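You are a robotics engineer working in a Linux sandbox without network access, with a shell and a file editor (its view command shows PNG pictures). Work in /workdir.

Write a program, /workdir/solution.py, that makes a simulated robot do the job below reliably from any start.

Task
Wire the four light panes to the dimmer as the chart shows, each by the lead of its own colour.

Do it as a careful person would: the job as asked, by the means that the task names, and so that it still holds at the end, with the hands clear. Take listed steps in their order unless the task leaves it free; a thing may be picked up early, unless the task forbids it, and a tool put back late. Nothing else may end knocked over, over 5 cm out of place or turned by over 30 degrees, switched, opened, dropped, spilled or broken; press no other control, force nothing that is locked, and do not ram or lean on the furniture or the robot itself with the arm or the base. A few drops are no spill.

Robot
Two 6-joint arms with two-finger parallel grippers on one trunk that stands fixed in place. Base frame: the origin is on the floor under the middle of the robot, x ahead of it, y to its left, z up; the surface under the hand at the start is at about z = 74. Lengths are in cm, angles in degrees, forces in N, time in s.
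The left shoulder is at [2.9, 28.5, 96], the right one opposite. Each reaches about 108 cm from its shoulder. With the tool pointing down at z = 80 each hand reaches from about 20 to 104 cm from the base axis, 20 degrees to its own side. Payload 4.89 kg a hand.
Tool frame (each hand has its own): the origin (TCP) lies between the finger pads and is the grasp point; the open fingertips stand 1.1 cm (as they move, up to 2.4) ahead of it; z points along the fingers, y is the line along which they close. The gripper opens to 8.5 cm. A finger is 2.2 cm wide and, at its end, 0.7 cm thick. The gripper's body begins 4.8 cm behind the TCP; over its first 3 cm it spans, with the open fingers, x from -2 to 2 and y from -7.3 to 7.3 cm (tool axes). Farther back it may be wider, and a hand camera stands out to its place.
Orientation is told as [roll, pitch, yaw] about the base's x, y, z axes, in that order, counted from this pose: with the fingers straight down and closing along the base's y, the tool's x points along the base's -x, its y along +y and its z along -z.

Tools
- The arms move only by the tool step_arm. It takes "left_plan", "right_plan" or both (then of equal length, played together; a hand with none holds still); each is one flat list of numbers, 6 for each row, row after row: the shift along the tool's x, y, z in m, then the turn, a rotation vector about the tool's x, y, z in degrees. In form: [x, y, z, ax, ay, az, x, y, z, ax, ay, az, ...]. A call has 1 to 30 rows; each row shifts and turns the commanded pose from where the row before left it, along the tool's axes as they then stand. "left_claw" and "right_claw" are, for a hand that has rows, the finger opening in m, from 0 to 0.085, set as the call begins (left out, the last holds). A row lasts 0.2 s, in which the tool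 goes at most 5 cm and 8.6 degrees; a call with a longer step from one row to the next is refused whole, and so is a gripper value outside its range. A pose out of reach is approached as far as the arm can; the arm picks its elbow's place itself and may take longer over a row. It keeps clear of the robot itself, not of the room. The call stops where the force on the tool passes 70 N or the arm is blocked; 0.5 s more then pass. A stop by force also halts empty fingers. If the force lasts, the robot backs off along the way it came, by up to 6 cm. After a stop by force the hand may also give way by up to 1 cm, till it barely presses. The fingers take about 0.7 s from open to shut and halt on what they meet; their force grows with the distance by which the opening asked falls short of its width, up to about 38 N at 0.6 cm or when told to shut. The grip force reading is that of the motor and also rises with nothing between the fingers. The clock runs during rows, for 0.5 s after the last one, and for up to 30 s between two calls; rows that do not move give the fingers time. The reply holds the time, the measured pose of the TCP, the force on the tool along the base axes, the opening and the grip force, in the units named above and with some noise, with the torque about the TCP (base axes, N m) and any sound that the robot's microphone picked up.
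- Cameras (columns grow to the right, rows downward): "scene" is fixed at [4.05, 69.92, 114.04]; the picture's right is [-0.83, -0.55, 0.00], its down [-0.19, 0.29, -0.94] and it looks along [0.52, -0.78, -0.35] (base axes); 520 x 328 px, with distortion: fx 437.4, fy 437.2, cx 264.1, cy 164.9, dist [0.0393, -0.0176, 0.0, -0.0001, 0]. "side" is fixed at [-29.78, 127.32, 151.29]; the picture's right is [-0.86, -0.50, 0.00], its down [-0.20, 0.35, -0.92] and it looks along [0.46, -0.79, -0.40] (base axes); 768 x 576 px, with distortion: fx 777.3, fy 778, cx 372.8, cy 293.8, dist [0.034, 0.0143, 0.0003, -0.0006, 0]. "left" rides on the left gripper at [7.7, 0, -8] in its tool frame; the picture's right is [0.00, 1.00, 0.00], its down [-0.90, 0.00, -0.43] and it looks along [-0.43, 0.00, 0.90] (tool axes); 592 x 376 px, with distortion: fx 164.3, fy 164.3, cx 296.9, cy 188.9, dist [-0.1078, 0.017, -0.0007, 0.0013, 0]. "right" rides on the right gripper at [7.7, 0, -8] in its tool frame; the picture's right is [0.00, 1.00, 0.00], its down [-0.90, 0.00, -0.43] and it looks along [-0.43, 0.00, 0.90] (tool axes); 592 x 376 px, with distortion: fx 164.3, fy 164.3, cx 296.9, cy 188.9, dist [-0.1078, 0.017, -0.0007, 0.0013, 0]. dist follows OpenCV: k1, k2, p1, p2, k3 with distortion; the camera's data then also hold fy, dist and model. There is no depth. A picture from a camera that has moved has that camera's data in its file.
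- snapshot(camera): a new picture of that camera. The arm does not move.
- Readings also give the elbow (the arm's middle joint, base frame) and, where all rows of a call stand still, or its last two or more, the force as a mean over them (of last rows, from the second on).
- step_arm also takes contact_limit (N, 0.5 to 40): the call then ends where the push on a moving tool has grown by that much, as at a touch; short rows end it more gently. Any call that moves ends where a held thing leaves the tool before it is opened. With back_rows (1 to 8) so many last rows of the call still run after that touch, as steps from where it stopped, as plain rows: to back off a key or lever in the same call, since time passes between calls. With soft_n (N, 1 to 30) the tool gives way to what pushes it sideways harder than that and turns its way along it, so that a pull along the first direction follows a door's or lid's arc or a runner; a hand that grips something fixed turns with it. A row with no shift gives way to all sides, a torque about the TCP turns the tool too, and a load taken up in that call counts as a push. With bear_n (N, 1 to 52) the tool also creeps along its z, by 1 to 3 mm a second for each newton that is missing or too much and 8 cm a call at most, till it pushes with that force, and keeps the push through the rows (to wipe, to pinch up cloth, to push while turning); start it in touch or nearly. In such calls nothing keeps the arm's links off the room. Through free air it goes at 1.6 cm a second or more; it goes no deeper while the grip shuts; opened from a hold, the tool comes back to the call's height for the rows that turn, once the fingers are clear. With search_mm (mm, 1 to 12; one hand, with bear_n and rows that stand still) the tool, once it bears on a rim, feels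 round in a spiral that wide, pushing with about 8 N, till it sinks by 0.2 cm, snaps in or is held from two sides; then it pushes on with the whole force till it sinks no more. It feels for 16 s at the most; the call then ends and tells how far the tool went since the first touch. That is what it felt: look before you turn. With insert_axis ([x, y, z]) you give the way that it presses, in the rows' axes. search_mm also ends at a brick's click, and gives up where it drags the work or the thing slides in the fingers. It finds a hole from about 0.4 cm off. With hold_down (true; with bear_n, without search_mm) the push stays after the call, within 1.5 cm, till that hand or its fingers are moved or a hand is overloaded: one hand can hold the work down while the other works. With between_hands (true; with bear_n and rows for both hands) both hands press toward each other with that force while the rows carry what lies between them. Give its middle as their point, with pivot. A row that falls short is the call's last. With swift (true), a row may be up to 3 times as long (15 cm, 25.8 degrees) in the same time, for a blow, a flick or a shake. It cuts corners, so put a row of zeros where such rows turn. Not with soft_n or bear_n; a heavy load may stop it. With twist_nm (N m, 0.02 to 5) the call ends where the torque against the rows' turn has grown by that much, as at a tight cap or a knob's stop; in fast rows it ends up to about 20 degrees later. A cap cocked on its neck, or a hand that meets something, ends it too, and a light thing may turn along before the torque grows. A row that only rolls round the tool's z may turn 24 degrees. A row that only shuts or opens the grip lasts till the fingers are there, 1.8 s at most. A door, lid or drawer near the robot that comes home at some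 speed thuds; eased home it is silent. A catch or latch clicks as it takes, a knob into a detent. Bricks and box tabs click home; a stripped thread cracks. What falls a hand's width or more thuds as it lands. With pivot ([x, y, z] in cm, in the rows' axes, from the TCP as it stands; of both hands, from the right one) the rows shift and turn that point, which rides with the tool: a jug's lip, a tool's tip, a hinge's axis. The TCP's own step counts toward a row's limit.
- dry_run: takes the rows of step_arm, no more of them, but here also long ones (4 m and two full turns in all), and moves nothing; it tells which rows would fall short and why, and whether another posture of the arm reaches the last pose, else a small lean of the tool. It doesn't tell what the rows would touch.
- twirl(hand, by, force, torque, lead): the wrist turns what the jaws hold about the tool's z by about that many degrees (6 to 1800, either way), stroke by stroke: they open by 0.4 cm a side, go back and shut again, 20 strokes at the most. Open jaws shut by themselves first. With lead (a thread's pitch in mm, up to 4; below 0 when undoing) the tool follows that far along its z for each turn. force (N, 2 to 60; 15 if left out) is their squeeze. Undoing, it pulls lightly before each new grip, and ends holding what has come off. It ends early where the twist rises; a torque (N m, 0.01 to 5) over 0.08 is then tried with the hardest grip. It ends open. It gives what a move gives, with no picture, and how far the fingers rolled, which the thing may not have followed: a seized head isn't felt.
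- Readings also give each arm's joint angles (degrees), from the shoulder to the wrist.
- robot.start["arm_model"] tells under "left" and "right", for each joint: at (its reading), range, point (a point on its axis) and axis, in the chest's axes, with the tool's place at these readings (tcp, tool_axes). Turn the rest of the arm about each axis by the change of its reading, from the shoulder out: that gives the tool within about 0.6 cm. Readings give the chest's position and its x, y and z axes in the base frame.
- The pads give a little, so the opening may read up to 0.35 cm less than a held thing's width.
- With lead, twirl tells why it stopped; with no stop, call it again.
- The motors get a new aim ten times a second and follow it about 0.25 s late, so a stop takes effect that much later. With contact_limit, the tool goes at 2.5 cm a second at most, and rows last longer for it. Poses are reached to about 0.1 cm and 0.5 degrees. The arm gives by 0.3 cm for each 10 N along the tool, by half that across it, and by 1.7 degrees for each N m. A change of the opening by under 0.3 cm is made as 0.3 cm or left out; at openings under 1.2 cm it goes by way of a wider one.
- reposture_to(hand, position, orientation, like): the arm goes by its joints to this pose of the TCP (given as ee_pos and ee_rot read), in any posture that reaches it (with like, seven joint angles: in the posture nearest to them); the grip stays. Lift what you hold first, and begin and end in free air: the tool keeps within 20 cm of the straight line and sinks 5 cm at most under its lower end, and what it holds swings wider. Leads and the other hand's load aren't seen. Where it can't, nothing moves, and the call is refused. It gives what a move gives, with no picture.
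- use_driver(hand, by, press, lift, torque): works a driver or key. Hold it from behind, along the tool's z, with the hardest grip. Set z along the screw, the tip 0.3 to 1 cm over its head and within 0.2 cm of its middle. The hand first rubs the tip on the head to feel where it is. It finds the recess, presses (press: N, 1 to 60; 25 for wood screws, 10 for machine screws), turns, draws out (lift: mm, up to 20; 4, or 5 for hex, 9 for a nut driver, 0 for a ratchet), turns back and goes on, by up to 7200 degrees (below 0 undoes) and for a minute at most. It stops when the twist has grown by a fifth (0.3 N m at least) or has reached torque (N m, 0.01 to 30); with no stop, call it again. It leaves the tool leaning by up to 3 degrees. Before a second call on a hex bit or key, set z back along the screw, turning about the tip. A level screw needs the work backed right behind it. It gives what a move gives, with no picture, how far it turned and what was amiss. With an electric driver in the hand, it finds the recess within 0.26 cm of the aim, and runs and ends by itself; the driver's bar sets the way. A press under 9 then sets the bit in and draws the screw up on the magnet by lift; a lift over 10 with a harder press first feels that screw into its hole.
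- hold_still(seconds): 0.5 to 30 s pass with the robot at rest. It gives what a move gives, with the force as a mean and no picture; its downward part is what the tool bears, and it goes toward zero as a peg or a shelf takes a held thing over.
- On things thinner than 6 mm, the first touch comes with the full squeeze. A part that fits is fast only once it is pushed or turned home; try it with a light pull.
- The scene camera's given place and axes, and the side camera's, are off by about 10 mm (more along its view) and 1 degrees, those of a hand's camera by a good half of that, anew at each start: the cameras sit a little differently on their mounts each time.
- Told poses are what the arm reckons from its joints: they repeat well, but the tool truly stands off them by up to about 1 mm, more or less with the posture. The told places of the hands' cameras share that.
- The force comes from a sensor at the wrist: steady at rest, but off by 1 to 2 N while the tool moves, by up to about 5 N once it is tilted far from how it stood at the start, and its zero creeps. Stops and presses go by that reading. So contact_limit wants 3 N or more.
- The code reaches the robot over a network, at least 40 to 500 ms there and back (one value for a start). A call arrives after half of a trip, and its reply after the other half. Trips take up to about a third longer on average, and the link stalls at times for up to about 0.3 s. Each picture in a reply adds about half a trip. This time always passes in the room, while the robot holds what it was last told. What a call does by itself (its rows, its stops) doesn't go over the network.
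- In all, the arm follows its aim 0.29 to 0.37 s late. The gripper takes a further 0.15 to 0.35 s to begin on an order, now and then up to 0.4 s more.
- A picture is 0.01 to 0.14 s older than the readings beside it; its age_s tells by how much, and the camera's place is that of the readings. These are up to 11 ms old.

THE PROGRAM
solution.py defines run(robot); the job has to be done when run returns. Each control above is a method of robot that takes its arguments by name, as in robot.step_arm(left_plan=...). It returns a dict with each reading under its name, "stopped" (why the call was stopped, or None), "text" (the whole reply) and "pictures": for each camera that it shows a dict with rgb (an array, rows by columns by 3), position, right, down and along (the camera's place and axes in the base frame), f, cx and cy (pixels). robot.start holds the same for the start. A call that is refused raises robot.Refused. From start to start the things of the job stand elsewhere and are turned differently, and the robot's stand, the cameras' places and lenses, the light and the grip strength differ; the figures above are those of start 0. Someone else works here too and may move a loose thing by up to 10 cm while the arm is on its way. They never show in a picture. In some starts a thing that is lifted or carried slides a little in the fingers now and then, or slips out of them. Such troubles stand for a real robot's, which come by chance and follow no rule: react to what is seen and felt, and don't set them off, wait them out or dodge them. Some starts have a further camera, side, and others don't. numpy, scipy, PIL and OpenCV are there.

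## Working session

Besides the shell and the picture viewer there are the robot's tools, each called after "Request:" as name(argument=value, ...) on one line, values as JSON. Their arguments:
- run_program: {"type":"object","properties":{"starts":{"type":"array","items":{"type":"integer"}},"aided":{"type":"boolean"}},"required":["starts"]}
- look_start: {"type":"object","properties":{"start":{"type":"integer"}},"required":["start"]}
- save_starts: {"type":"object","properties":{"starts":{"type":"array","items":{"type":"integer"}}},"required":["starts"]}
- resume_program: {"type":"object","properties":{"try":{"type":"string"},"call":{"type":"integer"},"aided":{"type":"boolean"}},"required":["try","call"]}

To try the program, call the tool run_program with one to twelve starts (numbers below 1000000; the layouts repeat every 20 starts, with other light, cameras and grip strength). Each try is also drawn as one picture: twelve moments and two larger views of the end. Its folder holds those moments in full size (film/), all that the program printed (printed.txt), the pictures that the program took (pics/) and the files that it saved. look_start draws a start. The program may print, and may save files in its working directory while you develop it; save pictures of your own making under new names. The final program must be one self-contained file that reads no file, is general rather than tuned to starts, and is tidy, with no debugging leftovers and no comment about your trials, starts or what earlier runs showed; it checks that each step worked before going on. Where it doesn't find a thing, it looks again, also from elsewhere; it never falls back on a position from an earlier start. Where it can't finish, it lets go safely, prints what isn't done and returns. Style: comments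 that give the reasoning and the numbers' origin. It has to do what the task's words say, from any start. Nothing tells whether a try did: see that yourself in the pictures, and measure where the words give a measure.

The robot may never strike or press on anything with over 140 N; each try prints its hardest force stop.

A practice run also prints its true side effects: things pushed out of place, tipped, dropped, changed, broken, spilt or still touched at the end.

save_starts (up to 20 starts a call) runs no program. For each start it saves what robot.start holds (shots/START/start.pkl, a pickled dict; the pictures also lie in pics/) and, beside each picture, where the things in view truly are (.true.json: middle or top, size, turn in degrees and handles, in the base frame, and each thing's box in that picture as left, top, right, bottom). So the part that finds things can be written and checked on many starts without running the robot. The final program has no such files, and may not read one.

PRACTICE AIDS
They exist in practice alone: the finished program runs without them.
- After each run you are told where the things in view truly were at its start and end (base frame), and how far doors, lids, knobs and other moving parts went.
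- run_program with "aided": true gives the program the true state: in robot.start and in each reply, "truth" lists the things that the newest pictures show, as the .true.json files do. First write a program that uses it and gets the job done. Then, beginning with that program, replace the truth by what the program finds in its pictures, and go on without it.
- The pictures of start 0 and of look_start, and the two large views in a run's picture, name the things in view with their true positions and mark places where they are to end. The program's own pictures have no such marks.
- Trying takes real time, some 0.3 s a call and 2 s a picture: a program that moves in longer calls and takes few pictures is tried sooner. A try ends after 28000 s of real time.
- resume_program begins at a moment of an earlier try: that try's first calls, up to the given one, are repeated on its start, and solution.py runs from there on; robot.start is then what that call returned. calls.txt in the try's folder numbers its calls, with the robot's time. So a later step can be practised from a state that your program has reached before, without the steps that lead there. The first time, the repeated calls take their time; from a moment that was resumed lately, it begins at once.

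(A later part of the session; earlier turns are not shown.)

```bash
cd /workdir; grep -A12 "#528 t" runs/024_start14/log.txt | cut -c1-260; tail -n 8 runs/024_start14/log.txt | cut -c1-260; echo; tail -n 5 runs/024_start16/log.txt | cut -c1-260; cat src/g_plan.py
```

```text
  #528 t1108/1253 R 1r [59.18,-6.94,80.04] [-9.7,-0.1,3.1] F[0.7,-1.3,1.7] g2.23 {'right_claw': 0.022}  lF[-8,2,45]
  #529 t1109/1254 R 3r [59.47,-6.58,82.60] [-9.6,-0.7,3.1] F[0.5,-1.4,0.8] g2.23   lF[-8,1,45]
  #530 t1111/1255 L 3r [66.46,3.70,85.40] [-5.9,-10.4,-56.1] F[1.6,-1.0,-1.2] g0.0  
  #531 t1113/1256 R 1r [56.41,-6.68,84.86] [-9.6,-0.6,3.1] F[0.5,-1.6,1.2] g2.23  
> look_over ((47 14 24))
! TROUBLE in look_over : the left hand has no free way
> look_over ((47 14 24))
! TROUBLE in look_over : the left hand has no free way
> look_over ((47 14 24))
! TROUBLE in look_over : the left hand has no free way
> look_over ((47 14 24))
! TROUBLE in look_over : the left hand has no free way
> look_over ((47 14 24))
> look_over ((47 14 24))
! TROUBLE in look_over : the left hand has no free way
> look_over ((47 14 24))
! TROUBLE in look_over : the left hand has no free way
> look_over ((47 14 24))
! TROUBLE in look_over : the left hand has no free way
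  #532 t1120/1262 L 19r [36.04,38.13,117.93] [0.0,0.0,0.0] F[1.2,-1.0,-1.0] g0.0 {'left_claw': 0.0} 
  #533 t1124/1265 R 16r [35.93,-38.06,117.85] [0.1,0.0,0.0] F[0.1,-0.8,0.9] g0.0 {'right_claw': 0.0} 

> look_over ((47 14 24))
! TROUBLE in look_over : the right hand has no free way
> look_over ((47 14 24))
! TROUBLE in look_over : the right hand has no free way
  #55 t125/116 L 15r [33.86,36.69,116.07] [1.7,-3.3,0.7] F[-0.1,-0.3,0.0] g0.0 {'left_claw': 0.0} 

# ---------------------------------------------------------------- choosing grasps and holds

GRASP_Z = TABLE_Z + FINGERTIP + 0.06    # the fingertips just clear the table
GRASP_BACK = 0.25       # the TCP behind the body's middle: the pads then end 0.45 cm short of its front
OPENING = 2.2           # 0.55 cm of play on each side of a plug, and little room for a cord to get between
FRAME_OPENING = 4.5     # 1.5 cm of play on each side of a screen's frame, which leans where it stands on a cord
CORD_GAPS = (0.1, 0.75)     # what the fingers read when shut on a cord of 0.3 cm, or on two
PLUG_DROP = GRASP_Z - TABLE_Z - PLUG_RADIUS     # a held plug's axis below the TCP
PIN_REACH = GRASP_BACK + BODY_LENGTH / 2 + PIN_LENGTH       # its pin's tip ahead of the TCP
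HOLD_FORCE = 45.0       # a box slides at about 7 N and a plug latches at 16; this makes the box stand about 30


class Grasp:
    """A way to take a plug. With a `socket`, (box, index), it holds the plug squarely, fit for going in
    there; without one it only serves to move the plug. `gaps` bound what the shut fingers should read."""

    def __init__(self, plug, hand, pose, opening=OPENING, gaps=(0.95, 1.2), socket=None):
        self.plug, self.hand, self.pose, self.opening, self.gaps, self.socket = plug, hand, pose, opening, gaps, socket
        self.tips = pose.place + FINGERTIP * pose.axes[:, 2]
        self.by_cord = gaps == CORD_GAPS

    def is_like(self, other):
        """Whether the other took hold of the same plug's body, or of the same piece of cord."""
        return (self.plug.colour, self.by_cord) == (other.plug.colour, other.by_cord) \
            and np.linalg.norm(self.tips - other.tips) < 2.0


def room_for_grasp(arms, hand, boxes, pose, opening):
    """The least room while the hand comes straight down to this pose, with the other one parked."""
    way = [arms[hand].balls(pose.at_height(z), opening) for z in (TRAVEL_Z + 1, TABLE_Z + 8, TABLE_Z + 5, pose.place[2])]
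    if any(balls is None for balls in way):
        return -np.inf
    return min(room_to_boxes(np.vstack(way), boxes), room_between(way[0], arms[other_hand(hand)].parked_balls) - 1.0)


def square_grasp(arms, boxes, plug, socket):
    """The grasp from straight above with the pin pointing away from the camera, or None."""
    hand = plugging_hand(*socket)
    place = plug.middle - GRASP_BACK * unit(plug.heading)
    # The wrist cannot reach a gap of 18 degrees, but the shutting pads turn a plug by half of that.
    for skew, turns in itertools.product((0, 5, -5, 10, -10), (0, 360, -360)):
        pose = Pose([*place[:2], GRASP_Z], [0, 0, wrap(plug.heading) + skew + turns])
        if room_for_grasp(arms, hand, boxes, pose, OPENING) > 0.3:
            return Grasp(plug, hand, pose, socket=socket)
    return None


def both_hands_grasps(plug, tips, pitch, yaw, opening, gaps):
    """All the ways for either hand to bring its fingertips to this place and attitude."""
    for hand, flip, turns in itertools.product(HANDS, (0, 180), (0, 360, -360)):
        pose = Pose(tips, [0, pitch, wrap(yaw + flip) + turns])
        yield Grasp(plug, hand, pose.shifted(-FINGERTIP * pose.axes[:, 2]), opening, gaps)


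def body_grasps(cords, plug):
    """Ways to take a plug by its body just to move it: askew, leaning, or over the cords beside it. Each as (cost, grasp)."""
    for back, skew, lift, pitch in itertools.product((0.0, 1.0, -1.1), (0, 25, -25, 45, -45), (0.0, 0.3), (0, 20, -20)):
        if not (pitch and lift) and not (back and abs(skew) > 30):
            opening = OPENING + 3.6 * np.sin(np.radians(skew)) ** 2
            tips = plug.middle - back * unit(plug.heading)
            tips[2] = GRASP_Z - FINGERTIP + lift + 1.1 * abs(np.sin(np.radians(pitch)))     # a leaning pad's corner is lower
            low, high = cords.under(tips, plug.heading + skew, 1.3, opening / 2 + 0.8)
            # Lifted by a cord's thickness the fingertips pass over the cords on the table, and still reach below the axis.
            cost = high + low * (0.2 if lift else 1.0) + lift + abs(skew) / 100 + abs(pitch) / 40 + 0.15 * abs(back)
            for grasp in both_hands_grasps(plug, tips, pitch, plug.heading + skew, opening, (0.9, 1.25 + abs(skew) / 25)):
                yield cost, grasp


def cord_grasps(cords, plug):
    """Ways to take a plug by a free stretch of its cord, which draws it out from under others. Each as (cost, grasp)."""
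    for middle, heading, length, scatter in cords.stretches(plug):
        # Once it is drawn along, the plug lies in line with that stretch. A single straight cord scatters by 0.25 cm.
        trailing = Plug(plug.colour, middle + length * unit(heading) + PLUG_RADIUS * UP, heading, plug.score)
        cost = 0.5 + length / 20 + 6 * max(0.0, scatter - 0.25) + sum(cords.under(middle, heading, 1.5, 2.1, but=plug.colour))
        for grasp in both_hands_grasps(trailing, middle + 0.06 * UP, 0, heading, OPENING, CORD_GAPS):
            yield cost, grasp


def cheapest_grasp(arms, boxes, choices, tried):
    """Of these (cost, grasp) the best for which there is room, or None."""
    def surcharge(grasp):
        # Far over on the other side an arm may be stopped by the other's shoulder.
        crossing = max(0.0, -arms[grasp.hand].side * grasp.pose.place[1]) / 20
        repeats = sum(1.5 + 0.5 * (other.hand == grasp.hand) for other in tried if grasp.is_like(other))
        return crossing + repeats + abs(grasp.pose.angles[2]) / 1000

    choices = [(cost + surcharge(grasp), grasp) for cost, grasp in choices]
    best = (np.inf, None)
    for cost, grasp in sorted(choices, key=lambda choice: choice[0]):
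        if cost < best[0]:
            room = room_for_grasp(arms, grasp.hand, boxes, grasp.pose, grasp.opening)
            if room > 0.2:
                best = min(best, (cost + max(0.0, 1.0 - room), grasp), key=lambda choice: choice[0])
    return best[1]


def plugging_hand(box, index):
    """The hand on the socket's side of the box, so that the arms do not cross when the other holds it."""
    return "left" if box.offsets[index] > 0 else "right"


def plugging_pose(box, index, depth, roll=0.0):
    """The TCP's pose with the held plug's pin this deep in the socket. The plug is round, so the hand may roll."""
    tip = Pose(box.at(depth, box.offsets[index]), [roll, 0, box.yaw])
    return tip.shifted(tip.axes @ [PIN_REACH, 0.0, -PLUG_DROP])


def viewing_pose(target, angles, distance, sight=24.0, aside=0.0):
    """The pose from which the hand's camera sees the target at this distance, `sight` degrees off the
    tool's z. The camera sits at [7.7, 0, -8] in the tool's axes; the fingers hide all from 32 degrees on."""
    pose, sight = Pose(target, angles), np.radians(sight)
    return pose.shifted(pose.axes @ (distance * np.array([np.sin(sight), 0, -np.cos(sight)]) - [7.7, -aside, -8]))


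def helping_poses(box, place):
    """Where a hand can keep a box from being dragged by the cord that runs under it at this place. It takes a screen by
    the frame's middle, where the upright bar is. The dimmer is too deep for that: the fingertips go before its top edge."""
    if box.is_dimmer:
        left = np.clip((place - box.middle) @ unit(box.yaw + 90), 2 - box.width / 2, box.width / 2 - 2)
        tcp, turns = box.at(-2.0, left, BOX_HEIGHT - SOCKET_HEIGHT - 1.3 + FINGERTIP), (0, 90, -90, 45, -45)
    else:
        tcp, turns = box.at(FRAME_FROM + FRAME_THICKNESS / 2, 0.0, FRAME_HEIGHT - SOCKET_HEIGHT), (-90, 90)
    return sorted((Pose(tcp, [0, 0, box.yaw + turn]) for turn in turns), key=lambda pose: abs(pose.angles[2]))


def best_hold(arms, boxes, box, index, hand):
    """How the other hand is to hold the box down while `hand` plugs this socket: its pose, with the
    shut fingertips on the box's top, and the roll of the plugging hand. None if there is no room."""
    arm, holder = arms[hand], arms[other_hand(hand)]
    swept = {}
    for roll in arm.side * np.array([0.0, -12.0, 10.0]):
        balls = [arm.balls(plugging_pose(box, index, depth, roll).shifted(rise * UP), OPENING)
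                 for depth, rise in ((PIN_LENGTH, 0), (PIN_LENGTH, 2.5), (PIN_LENGTH, 4.8), (-2.0, 2.5))]
        if all(b is not None and room_to_boxes(b, boxes) > 0.1 for b in balls):
            swept[roll] = np.vstack(balls)
    corners = np.array(list(itertools.product((0, BOX_DEPTH), (-box.width / 2, box.width / 2))))
    choices = []
    for behind, lever in itertools.product((2.5, 4.5, 6.5) if box.is_dimmer else (2.5,), np.arange(4.0, 15.1, 1.2)):
        spot = np.array([behind, box.offsets[index] - arm.side * lever])
        # The box turns about the fingertips when the push's moment passes that of the friction at its
        # corners: 0.55 of their load, which is their share of the hold and of about 12 N of weight.
        load = 3 + HOLD_FORCE * np.prod(1 - np.abs(corners - spot) / [BOX_DEPTH, box.width], axis=1)
        stands = 0.55 * load @ np.linalg.norm(corners - spot, axis=1) / lever
        if abs(spot[1]) < box.width / 2 - 1.6:
            for lean, tip_back, turn, roll in itertools.product((0, 12, 24), range(-36, 37, 12), range(-90, 91, 30), swept):
                awkward = np.hypot(lean, tip_back) / 5 + abs(turn) / 30 + abs(roll) / 5
                choices.append((awkward - min(stands, 30), *spot, lean, tip_back, turn, roll))
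    best = (0.2, None)
    for _, behind, left, lean, tip_back, turn, roll in sorted(choices):
        leaning = Rotation.from_euler("ZXY", [box.yaw, arm.side * lean, -tip_back], degrees=True)
        pose = Pose(box.at(behind, left, BOX_HEIGHT - SOCKET_HEIGHT),
                    (leaning * Rotation.from_euler("z", turn, degrees=True)).as_euler("xyz", degrees=True))
        pose = pose.shifted(-FINGERTIP * pose.axes[:, 2])
        balls = holder.balls(pose, 0.0)
        # The pads themselves are meant to touch, so the room to the boxes is judged a little higher up.
        room = -np.inf if balls is None else room_to_boxes(balls + [0, 0, 1.8, 0], boxes)
        if room > best[0]:
            room = min(room, room_between(balls, swept[roll]) - 0.3)
        if room > best[0]:
            best = (room, (pose, roll))
            if room > 1.1:
                break
    return best[1]
```

```bash
cd /workdir; grep -n "^[<>!]" runs/024_start8/log.txt | grep -v "follow_box\|pairings\|grasp_for\|< aim\|hold_box\|find_hole\|look_over" | cut -c1-200 | head -130
```

```text
10:> calibrate ((V V))
33:< calibrate True 
49:> draw_out (Box(green [52.07,22.99,78.34] 13.6 []) amber [52.8,18.3,74.2])
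50:> take (Grasp(right amber [41.24,-0.60] h-122 s0.97 to=None [41.24,-0.60,76.47] [0,0,58] o2.2))
58:> lift_screen (left Box(green [52.07,22.99,78.34] 13.6 []) [58.19,24.47,93.87][0,0,-76])
63:> put_down ([28.2,-21.9,74.9])
67:< draw_out True 
68:> release_screen ()
90:< choose Grasp(right amber [45.92,-5.06] h-84 s0.97 to=('green', 1) [45.90,-4.81,76.47] [0,0,-84] o2.2) 
91:> take (Grasp(right amber [45.92,-5.06] h-84 s0.97 to=('green', 1) [45.90,-4.81,76.47] [0,0,-84] o2.2))
102:> plug_in (Box(green [51.70,22.93,78.26] 13.7 []) 1)
127:> push_home (Box(green [51.73,22.92,78.26] 13.6 []) 1)
153:< choose Grasp(right amber [27.51,-8.46] h-108 s0.98 to=('white', 3) [27.59,-8.22,76.47] [0,0,-108] o2.2) 
154:> take (Grasp(right amber [27.51,-8.46] h-108 s0.98 to=('white', 3) [27.59,-8.22,76.47] [0,0,-108] o2.2))
165:> plug_in (Box(white [54.76,0.54,78.19] -10.8 []) 3)
189:> push_home (Box(white [54.70,0.57,78.26] -10.9 []) 3)
215:< choose Grasp(left green [42.01,-12.25] h68 s0.95 to=('green', 0) [41.91,-12.48,76.47] [0,0,68] o2.2) 
216:> take (Grasp(left green [42.01,-12.25] h68 s0.95 to=('green', 0) [41.91,-12.48,76.47] [0,0,68] o2.2))
227:> plug_in (Box(green [51.63,22.90,78.27] 13.6 [1]) 0)
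251:> push_home (Box(green [51.69,22.97,78.27] 13.6 [1]) 0)
275:< choose Grasp(right green [53.08,-10.45] h-42 s0.68 to=None [46.32,-4.27,76.47] [0,0,-42] o2.2 CORD) 
276:> take (Grasp(right green [53.08,-10.45] h-42 s0.68 to=None [46.32,-4.27,76.47] [0,0,-42] o2.2 CORD))
284:> put_down ()
287:! TROUBLE in carry : a cord holds the hand back
307:< choose Grasp(left red [45.28,14.93] h-82 s0.92 to=None [45.43,13.84,76.47] [0,0,-82] o2.2) 
308:> take (Grasp(left red [45.28,14.93] h-82 s0.92 to=None [45.43,13.84,76.47] [0,0,-82] o2.2))
317:> put_down ()
337:< choose Grasp(left red [40.35,14.07] h-76 s0.87 to=None [40.60,13.00,76.47] [0,0,-76] o2.2) 
338:> take (Grasp(left red [40.35,14.07] h-76 s0.87 to=None [40.60,13.00,76.47] [0,0,-76] o2.2))
347:> put_down ()
350:! TROUBLE in carry : a cord holds the hand back
371:< choose Grasp(left red [38.88,15.33] h-76 s0.94 to=('red', 0) [38.82,15.57,76.47] [0,0,-76] o2.2) 
372:> take (Grasp(left red [38.88,15.33] h-76 s0.94 to=('red', 0) [38.82,15.57,76.47] [0,0,-76] o2.2))
383:> plug_in (Box(red [55.75,-24.34,78.25] -1.0 []) 0)
407:> push_home (Box(red [55.80,-24.33,78.21] -1.1 []) 0)
433:< choose Grasp(left red [52.28,1.25] h-20 s0.97 to=('white', 0) [52.04,1.33,76.47] [0,0,-20] o2.2) 
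434:> take (Grasp(left red [52.28,1.25] h-20 s0.97 to=('white', 0) [52.04,1.33,76.47] [0,0,-20] o2.2))
445:> plug_in (Box(white [54.71,0.57,78.22] -11.0 [3]) 0)
467:> push_home (Box(white [54.64,0.68,78.20] -11.1 [3]) 0)
493:< choose Grasp(right green [50.59,-5.87] h-40 s0.96 to=None [50.59,-5.87,76.77] [0,0,-16] o2.8) 
494:> take (Grasp(right green [50.59,-5.87] h-40 s0.96 to=None [50.59,-5.87,76.77] [0,0,-16] o2.8))
498:! TROUBLE in aim : the plug is covered, or not where it was
499:! TROUBLE in take : the plug is covered, or not where it was
515:< choose Grasp(left green [50.69,-6.05] h-40 s0.96 to=None [47.70,-3.54,76.47] [0,0,-40] o2.2 CORD) 
516:> take (Grasp(left green [50.69,-6.05] h-40 s0.96 to=None [47.70,-3.54,76.47] [0,0,-40] o2.2 CORD))
523:> put_down ()
526:! TROUBLE in carry : a cord holds the hand back
545:< choose Grasp(right green [49.55,-4.93] h-36 s0.76 to=None [44.68,-1.42,76.47] [0,0,-36] o2.2 CORD) 
546:> take (Grasp(right green [49.55,-4.93] h-36 s0.76 to=None [44.68,-1.42,76.47] [0,0,-36] o2.2 CORD))
553:> put_down ()
556:! TROUBLE in carry : a cord holds the hand back
575:< choose Grasp(left green [50.58,-5.07] h-33 s0.75 to=None [46.07,-2.10,76.47] [0,0,-33] o2.2 CORD) 
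576:> take (Grasp(left green [50.58,-5.07] h-33 s0.75 to=None [46.07,-2.10,76.47] [0,0,-33] o2.2 CORD))
584:> put_down ()
587:! TROUBLE in carry : a cord holds the hand back
606:< choose Grasp(right green [48.87,-5.20] h-37 s0.76 to=None [42.49,-0.45,76.47] [0,0,-37] o2.2 CORD) 
607:> take (Grasp(right green [48.87,-5.20] h-37 s0.76 to=None [42.49,-0.45,76.47] [0,0,-37] o2.2 CORD))
614:> put_down ()
617:! TROUBLE in carry : a cord holds the hand back
637:< choose Grasp(left green [50.52,-5.51] h-40 s0.94 to=None [50.52,-5.51,76.77] [0,0,-16] o2.8) 
638:> take (Grasp(left green [50.52,-5.51] h-40 s0.94 to=None [50.52,-5.51,76.77] [0,0,-16] o2.8))
642:! TROUBLE in aim : the plug is covered, or not where it was
643:! TROUBLE in take : the plug is covered, or not where it was
659:< choose Grasp(right green [50.58,-5.51] h-39 s0.95 to=None [50.58,-5.51,76.77] [0,0,-14] o2.8) 
660:> take (Grasp(right green [50.58,-5.51] h-39 s0.95 to=None [50.58,-5.51,76.77] [0,0,-14] o2.8))
664:! TROUBLE in aim : the plug is covered, or not where it was
665:! TROUBLE in take : the plug is covered, or not where it was
681:< choose Grasp(right green [50.36,-4.24] h-26 s0.95 to=None [45.37,-1.79,76.47] [0,0,-26] o2.2 CORD) 
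682:> take (Grasp(right green [50.36,-4.24] h-26 s0.95 to=None [45.37,-1.79,76.47] [0,0,-26] o2.2 CORD))
689:> put_down ()
692:! TROUBLE in carry : a cord holds the hand back
712:< choose Grasp(left green [49.60,-1.88] h-21 s0.82 to=None [44.56,0.07,76.47] [0,0,-21] o2.2 CORD) 
713:> take (Grasp(left green [49.60,-1.88] h-21 s0.82 to=None [44.56,0.07,76.47] [0,0,-21] o2.2 CORD))
720:> put_down ()
740:< choose Grasp(right green [44.22,-3.15] h-132 s0.94 to=None [44.22,-3.15,76.77] [0,0,48] o2.2) 
741:> take (Grasp(right green [44.22,-3.15] h-132 s0.94 to=None [44.22,-3.15,76.77] [0,0,48] o2.2))
750:> put_down ()
753:! TROUBLE in carry : a cord holds the hand back
773:< choose Grasp(left green [46.24,-2.75] h-105 s0.95 to=None [47.52,1.87,76.47] [0,0,75] o2.2 CORD) 
774:> take (Grasp(left green [46.24,-2.75] h-105 s0.95 to=None [47.52,1.87,76.47] [0,0,75] o2.2 CORD))
781:> put_down ()
801:< choose Grasp(left green [43.34,10.78] h-158 s0.89 to=('white', 1) [43.57,10.87,76.47] [0,0,-158] o2.2) 
802:> take (Grasp(left green [43.34,10.78] h-158 s0.89 to=('white', 1) [43.57,10.87,76.47] [0,0,-158] o2.2))
812:! TROUBLE in take : the fingers did not get down to the plug
829:< choose Grasp(left blue [32.90,12.13] h129 s0.80 to=None [32.21,12.98,76.47] [0,0,-26] o2.8) 
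830:> take (Grasp(left blue [32.90,12.13] h129 s0.80 to=None [32.21,12.98,76.47] [0,0,-26] o2.8))
839:> put_down ()
858:< choose Grasp(right blue [29.03,8.47] h162 s0.98 to=('red', 1) [29.26,8.39,76.47] [0,0,162] o2.2) 
859:> take (Grasp(right blue [29.03,8.47] h162 s0.98 to=('red', 1) [29.26,8.39,76.47] [0,0,162] o2.2))
870:> plug_in (Box(red [55.68,-24.25,78.27] -1.1 [0]) 1)
896:> push_home (Box(red [55.80,-24.37,78.27] -1.1 [0]) 1)
922:< choose Grasp(right blue [29.18,-8.26] h-128 s0.98 to=('white', 2) [29.33,-8.06,76.47] [0,0,-128] o2.2) 
923:> take (Grasp(right blue [29.18,-8.26] h-128 s0.98 to=('white', 2) [29.33,-8.06,76.47] [0,0,-128] o2.2))
934:> plug_in (Box(white [54.53,0.84,78.22] -12.9 [3, 0]) 2)
958:> push_home (Box(white [54.49,0.91,78.26] -13.1 [3, 0]) 2)
983:< choose Grasp(left green [42.70,4.44] h111 s0.83 to=('white', 1) [42.79,4.20,76.47] [0,0,111] o2.2) 
984:> take (Grasp(left green [42.70,4.44] h111 s0.83 to=('white', 1) [42.79,4.20,76.47] [0,0,111] o2.2))
991:! TROUBLE in aim : the plug is covered, or not where it was
992:! TROUBLE in take : the plug is covered, or not where it was
1007:< choose Grasp(left green [41.85,3.30] h129 s0.84 to=None [44.57,-0.10,76.47] [0,0,-51] o2.2 CORD) 
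1008:> take (Grasp(left green [41.85,3.30] h129 s0.84 to=None [44.57,-0.10,76.47] [0,0,-51] o2.2 CORD))
1014:! TROUBLE in take : the fingers did not get down to the plug
1030:< choose Grasp(left green [41.34,4.59] h-71 s0.86 to=None [40.15,7.98,76.47] [0,0,-71] o2.2 CORD) 
1031:> take (Grasp(left green [41.34,4.59] h-71 s0.86 to=None [40.15,7.98,76.47] [0,0,-71] o2.2 CORD))
1038:! TROUBLE in take : the fingers shut to 0.0 cm, which is not the plug's width
1054:< choose Grasp(left green [39.04,4.53] h-97 s0.86 to=None [39.92,11.37,76.47] [0,0,83] o2.2 CORD) 
1055:> take (Grasp(left green [39.04,4.53] h-97 s0.86 to=None [39.92,11.37,76.47] [0,0,83] o2.2 CORD))
1062:> put_down ()
1081:< choose Grasp(left green [40.55,6.99] h96 s0.85 to=('white', 1) [40.57,6.75,76.47] [0,0,96] o2.2) 
1082:> take (Grasp(left green [40.55,6.99] h96 s0.85 to=('white', 1) [40.57,6.75,76.47] [0,0,96] o2.2))
1086:! TROUBLE in aim : the plug is covered, or not where it was
1087:! TROUBLE in take : the plug is covered, or not where it was
1101:< choose Grasp(left green [39.75,6.84] h107 s0.85 to=None [40.78,3.54,76.47] [0,0,-73] o2.2 CORD) 
1102:> take (Grasp(left green [39.75,6.84] h107 s0.85 to=None [40.78,3.54,76.47] [0,0,-73] o2.2 CORD))
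1110:> put_down ()
1113:! TROUBLE in carry : a cord holds the hand back
1132:< choose Grasp(left green [39.54,5.47] h100 s0.87 to=None [39.72,4.49,76.47] [0,0,-80] o2.2) 
1133:> take (Grasp(left green [39.54,5.47] h100 s0.87 to=None [39.72,4.49,76.47] [0,0,-80] o2.2))
1143:> put_down ()
1161:< choose Grasp(left green [34.85,4.03] h-67 s0.74 to=None [33.45,7.34,76.47] [0,0,-67] o2.2 CORD) 
1162:> take (Grasp(left green [34.85,4.03] h-67 s0.74 to=None [33.45,7.34,76.47] [0,0,-67] o2.2 CORD))
1169:> put_down ()
1172:! TROUBLE in carry : a cord holds the hand back
1191:< choose Grasp(left green [33.57,3.99] h-75 s0.81 to=None [32.19,9.05,76.47] [0,0,-75] o2.2 CORD) 
1192:> take (Grasp(left green [33.57,3.99] h-75 s0.81 to=None [32.19,9.05,76.47] [0,0,-75] o2.2 CORD))
1199:> put_down ()
1202:! TROUBLE in carry : a cord holds the hand back
1220:< choose Grasp(left green [29.39,4.26] h-106 s0.80 to=None [31.41,11.17,76.47] [0,0,74] o2.2 CORD) 
1221:> take (Grasp(left green [29.39,4.26] h-106 s0.80 to=None [31.41,11.17,76.47] [0,0,74] o2.2 CORD))
1228:> put_down ()
```

View /workdir/runs/024_start8/film.png

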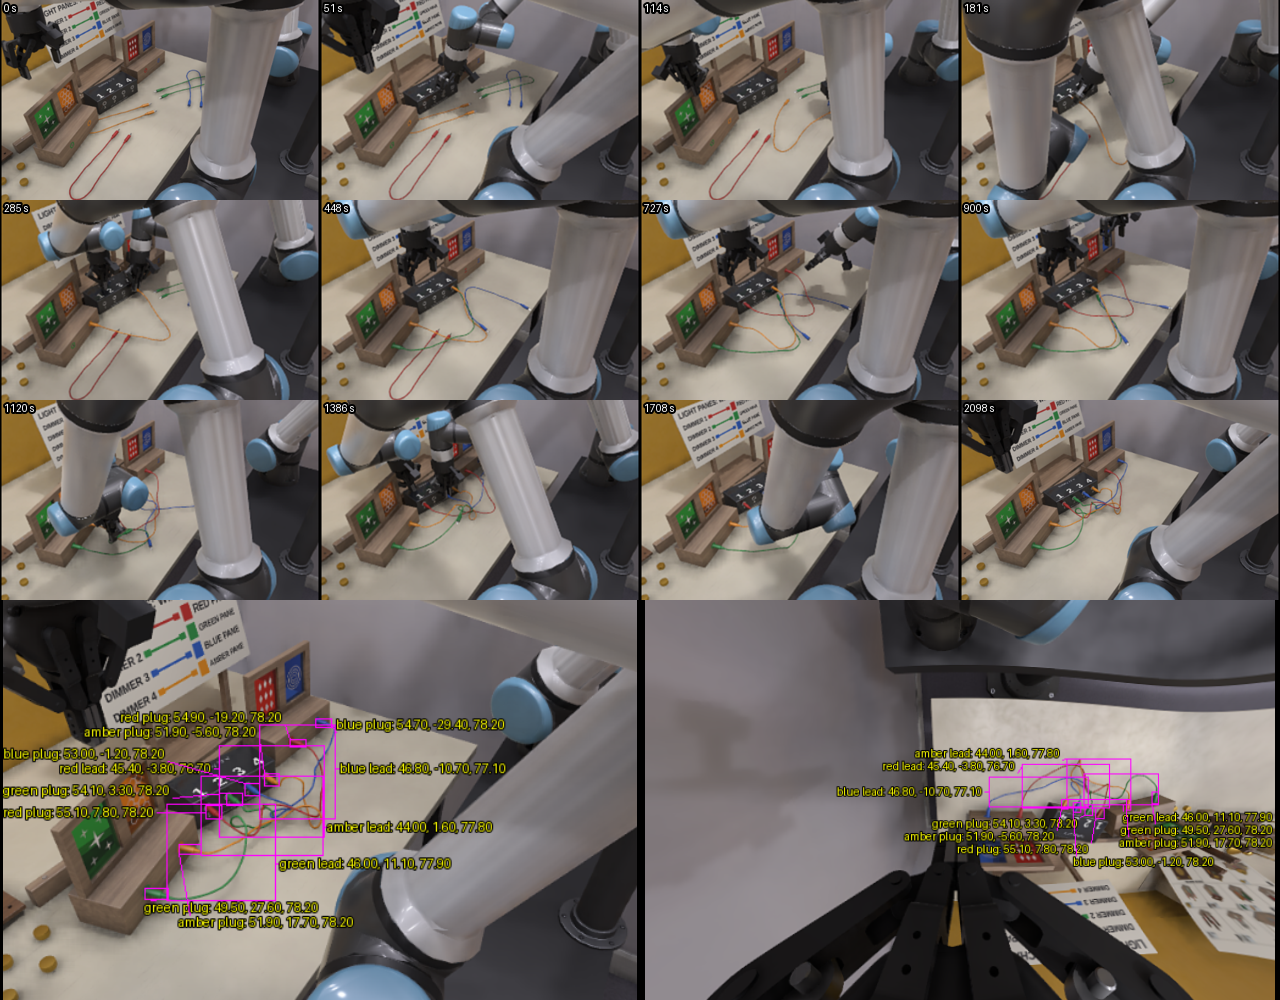

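```bash
cd /workdir; cat dev/pic.py; grep -n "snap" runs/024_start8/log.txt | grep -v heard | awk '{print $2,$4}' | tr '\n' ' ' | cut -c1-1800; echo; sed -n 200,216p runs/024_start8/log.txt | cut -c1-200
```

```text
# pic.py run scale cols call...: tiles the pictures of these calls (upper part), enlarged
import sys,re,glob,os,cv2,numpy as np
run=sys.argv[1]; sc=float(sys.argv[2]); cols=int(sys.argv[3])
fs=[f for f in sorted(glob.glob(f'/workdir/runs/{run}/pics/*.png'),key=lambda f:int(os.path.basename(f).split('_')[0])) if not os.path.basename(f).startswith('000') and ('left' in f or 'right' in f)]
calls=[int(m.group(1)) for m in re.finditer(r'#(\d+) snap',open(f'/workdir/runs/{run}/log.txt').read())]
assert len(fs)==len(calls),(len(fs),len(calls))
T=[]
for a in sys.argv[4:]:
    c=int(a.rstrip('c')); k=int(np.argmin(np.abs(np.array(calls)-c))); im=cv2.imread(fs[k])
    im=cv2.resize(im[100:250,197:397],None,fx=sc*2.96,fy=sc*2.96*260/444,interpolation=cv2.INTER_CUBIC) if a.endswith('cc') else cv2.resize(im[95:225,149:445],None,fx=2*sc,fy=2*sc,interpolation=cv2.INTER_CUBIC) if a.endswith('c') else cv2.resize(im[:260],None,fx=sc,fy=sc,interpolation=cv2.INTER_CUBIC)
    cv2.putText(im,f'#{calls[k]}',(3,14),0,.5,(0,255,255),1); T.append(im)
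T+=[T[0]*0]*(-len(T)%cols)
cv2.imwrite('/tmp/a.png',np.vstack([np.hstack(T[i:i+cols]) for i in range(0,len(T),cols)]))
#4 left #5 right #8 left #9 right #12 left #14 left #16 left #18 left #20 left #23 right #25 right #27 right #29 right #31 right #34 left #37 left #38 right #41 left #42 right #45 right #62 left #63 right #66 left #67 right #70 right #72 right #81 right #87 right #106 left #107 right #110 left #111 right #114 right #116 right #126 right #132 right #150 left #151 right #154 left #155 right #158 left #160 left #169 left #175 left #193 left #194 right #197 left #198 right #214 left #215 right #218 left #219 right #222 left #233 left #234 right #237 left #238 right #241 left #254 left #255 right #258 left #259 right #262 left #264 left #273 left #279 left #298 left #299 right #302 left #303 right #306 left #308 left #316 left #322 left #341 left #342 right #345 left #346 right #349 right #352 left #353 right #356 left #357 right #372 left #373 right #376 left #377 right #392 left #393 right #396 left #397 right #413 left #414 right #417 left #418 right #433 left #434 right #437 left #438 right #441 left #444 left #445 right #448 left #449 right #452 right #455 left #456 right #459 left #460 right #475 left #476 right #479 left #480 right #493 left #494 right #497 left #498 right #501 right #514 left #515 right #518 left #519 right #532 left #533 right #536 left #537 right #540 left #542 left #548 left #549 right #552 left #553 right #556 left #567 left #568 right #571 left #572 right #575 right #577 right #588 right #594 right #614 left #615 right #618 left #619 right #622 right #624 right #633 right #639 right #659 left #660 right #663 left #664 right #667 left #669 left #673 left #674 right #677 left #678 right #687 left #688 right #691 left #692 right #702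 left #703 right #706 left #707 right #720 left #721 right #724 left #725 right #728 left #731 left #732 right #735 l

  #148 t299/301 L 14r [38.68,14.51,91.10] [0.3,-39.6,-0.1] F[1.5,0.7,-0.8] g8.53 {'left_claw': 0.085} 
  #149 t302/302 R 11r [38.66,-13.48,91.02] [0.0,-40.2,0.2] F[2.0,-1.3,-1.4] g8.53 {'right_claw': 0.085} 
  #150 snap left
  #151 snap right
< follow_box True Box(white [54.77,0.55,78.22] -10.7 [3])
< follow_box True Box(red [55.74,-24.33,78.25] -0.9 [])
< follow_box True Box(green [51.63,22.90,78.27] 13.6 [1])
  #152 t306/307 L 7r [47.02,14.58,98.01] [-0.3,-0.3,0.0] F[0.1,-0.1,-0.6] g8.53 {'left_claw': 0.085} 
  #153 t308/308 R 8r [47.01,-13.47,97.95] [0.0,0.0,0.2] F[0.0,1.0,-0.8] g8.53 {'right_claw': 0.085} 
  #154 snap left
  #155 snap right
< pairings ((Plug(red [40.46,14.70,74.55] h-82 s0.84) red 0) (Plug(red [45.29,15.01,74.55] h-82 s0.89) white 0))
< pairings ((Plug(green [45.76,-14.49,74.55] h62 s0.95) white 1) (Plug(green [42.01,-12.25,74.55] h68 s0.95) green 0))
< pairings ((Plug(blue [31.43,-13.39,74.55] h112 s0.98) red 1) (Plug(blue [27.10,-15.00,74.55] h116 s0.98) white 2))
< grasp_for Grasp(left green [42.01,-12.25] h68 s0.95 to=('green', 0) [41.91,-12.48,76.47] [0,0,68] o2.2) Plug(green [42.01,-12.25,74.55] h68 s0.95)
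< choose Grasp(left green [42.01,-12.25] h68 s0.95 to=('green', 0) [41.91,-12.48,76.47] [0,0,68] o2.2) 
> take (Grasp(left green [42.01,-12.25] h68 s0.95 to=('green', 0) [41.91,-12.48,76.47] [0,0,68] o2.2))
```

```bash
cd /workdir; python dev/pic.py 024_start8 1.3 2 155 198 238 346 519 735
```

```text
(no output)
```

View /tmp/a.png

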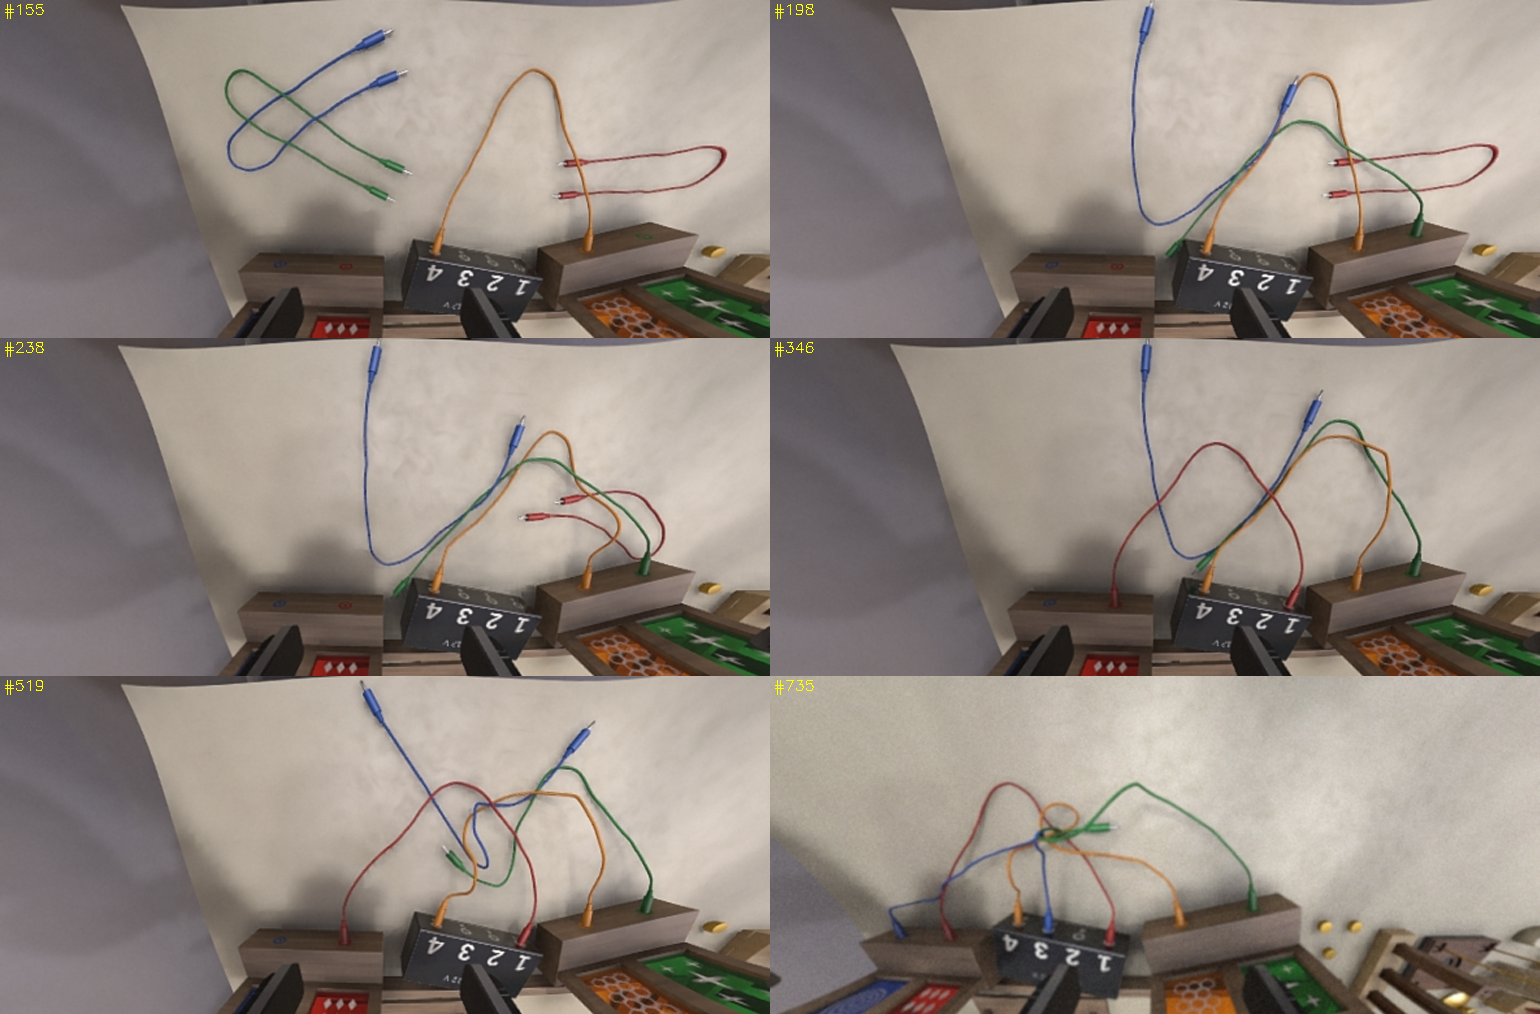

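```bash
cd /workdir; cat dev/ctx.sh; dev/ctx.sh 024_start14 245 52 4 | cut -c1-190
```

```text
#!/bin/bash
# ctx.sh run call [before] [after]
f=runs/$1/log.txt; n=$(grep -n "^  #$2 " $f | head -1 | cut -d: -f1); b=${3:-6}; a=${4:-2}
sed -n "$((n-b>1?n-b:1)),$((n+a))p" $f | sed -e 's/stopped in row/row/; s/the force on the tool changed by as much as was asked.\{0,8\}/limit/; s/contact_limit/cl/; s/0.022000000000000002/.022/' | cut -c1-210; echo
< aim Grasp(left red [49.96,-3.63] h-75 s0.97 to=('white', 0) [49.89,-3.39,76.47] [0,0,-75] o2.2) 
  #199 t444/489 L 2r [49.89,-3.41,77.21] [-0.3,-0.1,-74.9] F[0.0,0.0,0.0] g2.16 {'cl': 6} 
  #200 t446/489 L 4r [49.90,-3.42,76.56] [0.0,-0.1,-74.8] F[0.2,0.3,-0.4] g2.16 {'cl': 4} 
  #201 t447/491 L 1r [49.91,-3.42,76.56] [0.2,-0.1,-74.8] F[0.4,-0.1,-0.2] g1.08 {'left_claw': 0.0} 
> plug_in (Box(white [60.17,-0.28,78.22] 3.6 [1]) 0)
  #202 t452/499 L 8r [49.78,-0.90,86.18] [0.2,-6.2,-58.0] F[0.3,-0.2,-1.1] g1.08 {'cl': 4.5} 
  #203 t454/502 L 4r [49.64,1.75,87.28] [-0.2,-12.9,-41.2] F[0.5,-0.5,-1.3] g1.08 {'cl': 4.5} 
  #204 t456/505 L 4r [49.54,4.17,88.45] [0.0,-19.4,-24.7] F[0.7,-0.4,-1.4] g1.08 {'cl': 4.5} 
  #205 t458/507 L 3r [49.28,6.81,89.67] [0.3,-26.0,-7.5] F[1.0,0.0,-2.1] g1.08 {'cl': 4.5} 
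  #206 t460/510 L 3r [49.20,8.40,90.50] [0.0,-29.8,3.5] F[1.4,0.3,-2.8] g1.08 {'cl': 4.5} 
  #207 snap left
< follow_box True Box(white [60.21,-0.26,78.24] 3.4 [1])
> hold_box (Box(white [60.21,-0.26,78.24] 3.4 [1]) 0)
  #208 t465/516 R 20r [64.96,-3.13,86.02] [-0.3,-0.1,3.2] F[-0.3,-0.7,-0.2] g0.0 {'right_claw': 0.0} 
  #209 t467/517 R 1r [64.92,-3.11,83.81] [0.2,0.0,3.7] F[0.2,-0.1,0.7] g0.0 {'cl': 6} 
  #210 t469/519 R 8r [64.91,-3.09,82.96] [0.2,0.0,3.2] F[0.6,-0.3,1.3] g0.0 {'cl': 4} STOP row 7 (right hand): limit
  #211 t471/520 R 5r [64.91,-3.09,82.95] [0.2,0.0,3.2] F[-9.9,-6.6,45.1] g0.0 {'bear_n': 45.0, 'hold_down': True, 'insert_axis': [-0.0, -0.0, 1.0]} 
< hold_box -12.00 
  #212 t474/526 L 5r [54.58,8.86,86.63] [0.0,-29.9,3.5] F[0.9,0.1,-2.4] g1.08 {'cl': 4.5}  rF[-10,-6,45]
  #213 snap left
> find_hole (Box(white [60.20,-0.26,78.22] 3.4 [1]) 0 -12.00)
  #214 t476/529 L 2r [55.06,8.15,86.17] [-4.1,-19.9,3.4] F[0.7,0.7,-1.8] g1.08 {'cl': 4.5}  rF[-11,-7,46]
  #215 t478/531 L 2r [55.62,7.52,85.35] [-8.1,-10.0,3.3] F[0.4,0.1,-1.1] g1.08 {'cl': 4.5}  rF[-10,-6,45]
  #216 t479/533 L 2r [55.98,6.75,85.09] [-11.7,-0.2,3.7] F[0.2,0.3,-0.4] g1.08 {'cl': 4.5}  rF[-10,-6,45]
  #217 t482/538 L 3r [56.07,6.84,80.12] [-12.2,0.0,3.1] F[0.1,0.3,-0.1] g1.08 {'cl': 4.5}  rF[-10,-6,45]
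  #218 t483/539 L 1r [56.31,6.82,80.04] [-12.2,0.0,3.1] F[0.4,-0.1,-0.4] g1.08 {'cl': 12}  rF[-10,-6,46]
  #219 t485/543 L 13r [56.98,6.83,80.01] [-11.5,0.4,3.5] F[-1.5,-0.3,-0.5] g1.08 {'cl': 11} STOP row 11 (left hand): limit rF[-10,-6,45]
  #220 t487/546 L 2r [56.35,6.87,80.10] [-11.9,-0.3,3.5] F[0.6,0.1,-0.6] g1.08   rF[-10,-6,45]
  #221 t488/547 L 1r [56.29,6.80,80.38] [-12.5,0.1,3.4] F[0.7,0.2,-0.8] g1.08 {'cl': 12}  rF[-10,-6,46]
  #222 t490/551 L 13r [57.11,6.90,80.40] [-11.8,0.4,3.5] F[-0.9,2.2,0.6] g1.08 {'cl': 11} STOP row 11 (left hand): limit rF[-10,-6,46]
  #223 t492/553 L 2r [56.39,6.80,80.37] [-12.2,-0.4,3.0] F[0.4,-0.1,-0.4] g1.08   rF[-9,-6,45]
  #224 t493/555 L 2r [56.34,6.81,79.77] [-11.8,0.1,3.4] F[0.5,-0.2,-0.1] g1.08 {'cl': 12}  rF[-9,-6,46]
  #225 t496/560 L 13r [56.97,6.82,79.76] [-11.9,0.1,3.4] F[-2.0,-1.2,-0.4] g1.08 {'cl': 11} STOP row 12 (left hand): limit rF[-8,-6,45]
  #226 t497/562 L 2r [56.41,6.85,79.89] [-12.4,-0.1,3.4] F[0.4,0.0,-0.4] g1.08   rF[-9,-5,44]
  #227 t498/563 L 2r [56.31,6.80,80.61] [-11.9,0.0,3.4] F[0.7,-0.3,-0.7] g1.08 {'cl': 12}  rF[-9,-6,45]
  #228 t501/568 L 13r [57.27,6.94,80.43] [-11.7,0.1,3.5] F[0.1,2.4,-1.8] g1.08 {'cl': 11} STOP row 13 (left hand): limit rF[-9,-6,45]
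  #229 t502/570 L 2r [56.36,6.69,80.80] [-12.2,-0.3,3.2] F[0.6,0.0,-0.8] g1.08   rF[-8,-6,45]
  #230 t504/572 L 2r [56.24,7.12,80.23] [-12.1,-0.2,3.2] F[0.1,0.0,-0.5] g1.08 {'cl': 12}  rF[-9,-6,45]
  #231 t505/573 L 2r [56.39,7.06,80.19] [-12.2,0.2,3.7] F[0.7,-0.2,-0.7] g1.08 {'cl': 8}  rF[-8,-6,45]
  #232 t507/577 L 12r [56.98,7.10,80.20] [-11.6,0.5,3.5] F[-0.9,-0.5,-0.1] g1.08 {'cl': 11} STOP row 11 (left hand): limit rF[-8,-6,45]
  #233 t509/579 L 2r [56.38,6.99,80.22] [-12.0,-0.3,3.0] F[0.6,-0.1,-0.8] g1.08   rF[-9,-6,45]
  #234 t510/580 L 1r [56.29,6.65,79.98] [-12.1,0.1,3.5] F[0.5,-0.2,-0.1] g1.08 {'cl': 12}  rF[-8,-6,45]
  #235 t512/584 L 13r [56.98,6.72,79.93] [-11.9,0.4,3.3] F[-0.9,-0.5,-0.7] g1.08 {'cl': 11} STOP row 11 (left hand): limit rF[-8,-6,45]
  #236 t514/586 L 2r [56.41,6.55,80.04] [-12.3,-0.4,3.3] F[0.7,0.1,-0.6] g1.08   rF[-8,-5,45]
  #237 t514/588 L 1r [56.29,6.52,80.20] [-11.8,-0.3,3.8] F[0.7,0.1,-0.4] g1.08 {'cl': 12}  rF[-8,-6,45]
  #238 t517/592 L 13r [57.02,6.65,80.14] [-11.8,0.5,3.2] F[-0.7,-0.3,-0.5] g1.08 {'cl': 11} STOP row 11 (left hand): limit rF[-8,-6,45]
  #239 t518/594 L 2r [56.36,6.54,80.31] [-12.2,-0.3,3.2] F[1.0,0.1,-0.5] g1.08   rF[-8,-5,45]
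  #240 t520/596 L 2r [56.27,7.05,79.93] [-12.2,-0.3,3.2] F[0.6,-0.4,-0.6] g1.08 {'cl': 12}  rF[-8,-6,45]
  #241 t522/600 L 13r [56.97,7.13,79.87] [-11.7,0.3,3.6] F[-1.9,-0.7,-0.1] g1.08 {'cl': 11} STOP row 11 (left hand): limit rF[-8,-5,45]
  #242 t524/602 L 2r [56.36,7.02,80.03] [-12.1,-0.4,3.6] F[0.8,-0.6,-0.5] g1.08   rF[-8,-6,45]
  #243 t525/604 L 2r [56.32,6.85,79.52] [-12.2,0.1,3.1] F[0.7,0.0,-0.3] g1.08 {'cl': 12}  rF[-8,-5,46]
  #244 t528/609 L 13r [57.01,6.82,79.53] [-11.7,0.6,3.1] F[-1.6,-0.7,0.1] g1.08 {'cl': 11} STOP row 11 (left hand): limit rF[-8,-5,45]
  #245 t529/611 L 2r [56.35,6.90,79.56] [-12.2,-0.5,3.5] F[1.0,-0.3,-0.6] g1.08   rF[-8,-5,45]
! TROUBLE in find_hole : the pin did not find the socket
! TROUBLE in plug_in : the pin did not find the socket
  #246 t530/614 R 3r [64.85,-3.03,85.33] [0.2,0.0,3.2] F[0.6,-1.4,0.6] g0.0  
  #247 t535/622 R 20r [36.10,-38.01,118.02] [-0.2,-0.2,0.2] F[0.6,0.0,0.5] g0.0 {'right_claw': 0.0} 
```

```bash
cd /workdir; dev/ctx.sh 024_start19 185 54 4 | cut -c1-190 | head -36
```

```text
< aim Grasp(right amber [39.24,-12.39] h-108 s0.98 to=('green', 1) [39.32,-12.15,76.47] [0,0,-108] o2.2) 
  #137 t350/350 R 2r [39.35,-12.18,77.23] [0.0,-0.1,-108.2] F[0.2,0.1,0.3] g2.23 {'cl': 6} 
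  #138 t351/351 R 4r [39.34,-12.07,76.49] [0.0,-0.1,-107.7] F[-0.2,-0.1,-0.4] g2.23 {'cl': 4} 
  #139 t353/352 R 1r [39.34,-12.08,76.48] [0.0,-0.1,-107.7] F[0.0,0.0,-0.4] g1.08 {'right_claw': 0.0} 
> plug_in (Box(green [53.86,17.91,78.17] 0.1 []) 1)
  #140 t359/362 R 9r [40.22,-7.15,86.20] [0.4,-6.6,-84.2] F[-0.8,0.1,-0.7] g1.08 {'cl': 4.5} 
  #141 t362/366 R 5r [41.24,-2.20,87.40] [-0.3,-13.4,-59.5] F[-0.7,0.0,-0.2] g1.08 {'cl': 4.5} 
  #142 t365/371 R 4r [42.06,2.90,88.61] [0.0,-19.9,-35.9] F[-0.8,-1.0,-0.4] g1.08 {'cl': 4.5} 
  #143 t367/375 R 4r [43.04,7.75,89.80] [0.3,-26.9,-11.9] F[-1.3,-0.9,-0.8] g1.08 {'cl': 4.5} 
  #144 t369/378 R 3r [43.52,10.28,90.36] [-0.1,-30.1,0.2] F[-1.4,-1.6,-1.9] g1.08 {'cl': 4.5} 
  #145 snap right
< follow_box True Box(green [53.92,17.93,78.24] 0.1 [])
> hold_box (Box(green [53.92,17.93,78.24] 0.1 []) 1)
  #146 t374/383 L 15r [55.58,23.76,85.64] [8.2,-32.8,-57.0] F[0.8,2.2,0.8] g0.0 {'left_claw': 0.0} 
  #147 t376/384 L 1r [55.42,23.72,83.39] [8.2,-32.8,-57.0] F[0.8,2.6,0.7] g0.0 {'cl': 6} 
  #148 t377/385 L 8r [55.46,23.73,83.24] [7.9,-32.1,-56.8] F[1.3,2.0,1.0] g0.0 {'cl': 4} STOP row 3 (left hand): limit
  #149 t379/387 L 5r [55.43,23.74,83.17] [8.7,-33.1,-57.4] F[-3.7,1.0,43.3] g0.0 {'bear_n': 45.0, 'hold_down': True, 'insert_axis': [0.538, -0.118, 0.835]} 
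< hold_box -0.00 
  #150 t383/394 R 5r [48.85,10.43,86.56] [-0.1,-30.1,0.1] F[-1.7,-0.5,-0.8] g1.08 {'cl': 4.5}  lF[-3,1,44]
  #151 snap right
> find_hole (Box(green [53.94,17.98,78.21] 0.0 []) 1 -0.00)
  #152 t385/396 R 1r [49.27,11.00,86.14] [-0.2,-22.5,0.1] F[-1.7,-1.0,-1.0] g1.08 {'cl': 4.5}  lF[-4,2,43]
  #153 t386/398 R 1r [49.54,11.64,85.80] [0.5,-15.1,-0.1] F[-1.5,-1.1,-0.3] g1.08 {'cl': 4.5}  lF[-3,1,44]
  #154 t387/400 R 2r [49.82,12.32,85.33] [-0.3,-7.4,0.0] F[-1.2,-0.8,-0.8] g1.08 {'cl': 4.5}  lF[-4,1,43]
  #155 t388/402 R 1r [50.17,12.84,85.03] [0.2,-0.1,0.1] F[-0.2,-0.1,-0.8] g1.08 {'cl': 4.5}  lF[-4,1,44]
  #156 t391/406 R 3r [50.24,12.81,80.12] [-0.3,0.2,0.1] F[-0.5,0.2,-0.6] g1.08 {'cl': 4.5}  lF[-3,2,43]
  #157 t392/407 R 1r [50.43,12.91,80.19] [0.3,-0.2,0.1] F[-0.5,-0.4,-0.9] g1.08 {'cl': 12}  lF[-3,2,44]
  #158 t394/410 R 14r [50.83,12.91,80.16] [0.1,0.3,0.1] F[-3.0,0.0,-0.5] g1.08 {'cl': 11} STOP row 9 (right hand): limit lF[-3,2,43]
  #159 t395/412 R 1r [50.57,12.84,80.12] [-0.3,-0.4,0.1] F[-0.4,0.3,-0.6] g1.08   lF[-3,2,44]
  #160 t396/413 R 1r [50.44,12.92,80.47] [0.1,0.2,-0.3] F[-0.3,0.2,-1.0] g1.08 {'cl': 12}  lF[-3,2,44]
  #161 t398/416 R 13r [50.84,12.86,80.38] [0.1,0.4,0.1] F[-2.8,0.9,-1.2] g1.08 {'cl': 11} STOP row 9 (right hand): limit lF[-3,2,43]
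  #162 t399/417 R 1r [50.53,12.89,80.40] [-0.2,-0.4,-0.4] F[0.3,-0.6,-1.0] g1.08   lF[-3,2,43]
  #163 t400/419 R 2r [50.52,12.88,79.86] [0.3,0.1,0.2] F[0.2,-0.9,-0.5] g1.08 {'cl': 12}  lF[-3,1,44]
  #164 t403/421 R 13r [50.81,12.94,79.90] [0.2,0.2,0.2] F[-2.4,-0.3,0.3] g1.08 {'cl': 11} STOP row 9 (right hand): limit lF[-3,2,43]
  #165 t404/422 R 1r [50.52,12.83,79.83] [-0.2,-0.5,0.2] F[-0.4,0.0,-0.7] g1.08   lF[-3,2,43]
  #166 t405/424 R 2r [50.49,12.92,80.66] [-0.3,0.0,-0.3] F[-0.1,-0.1,-1.4] g1.08 {'cl': 12}  lF[-3,2,43]
```

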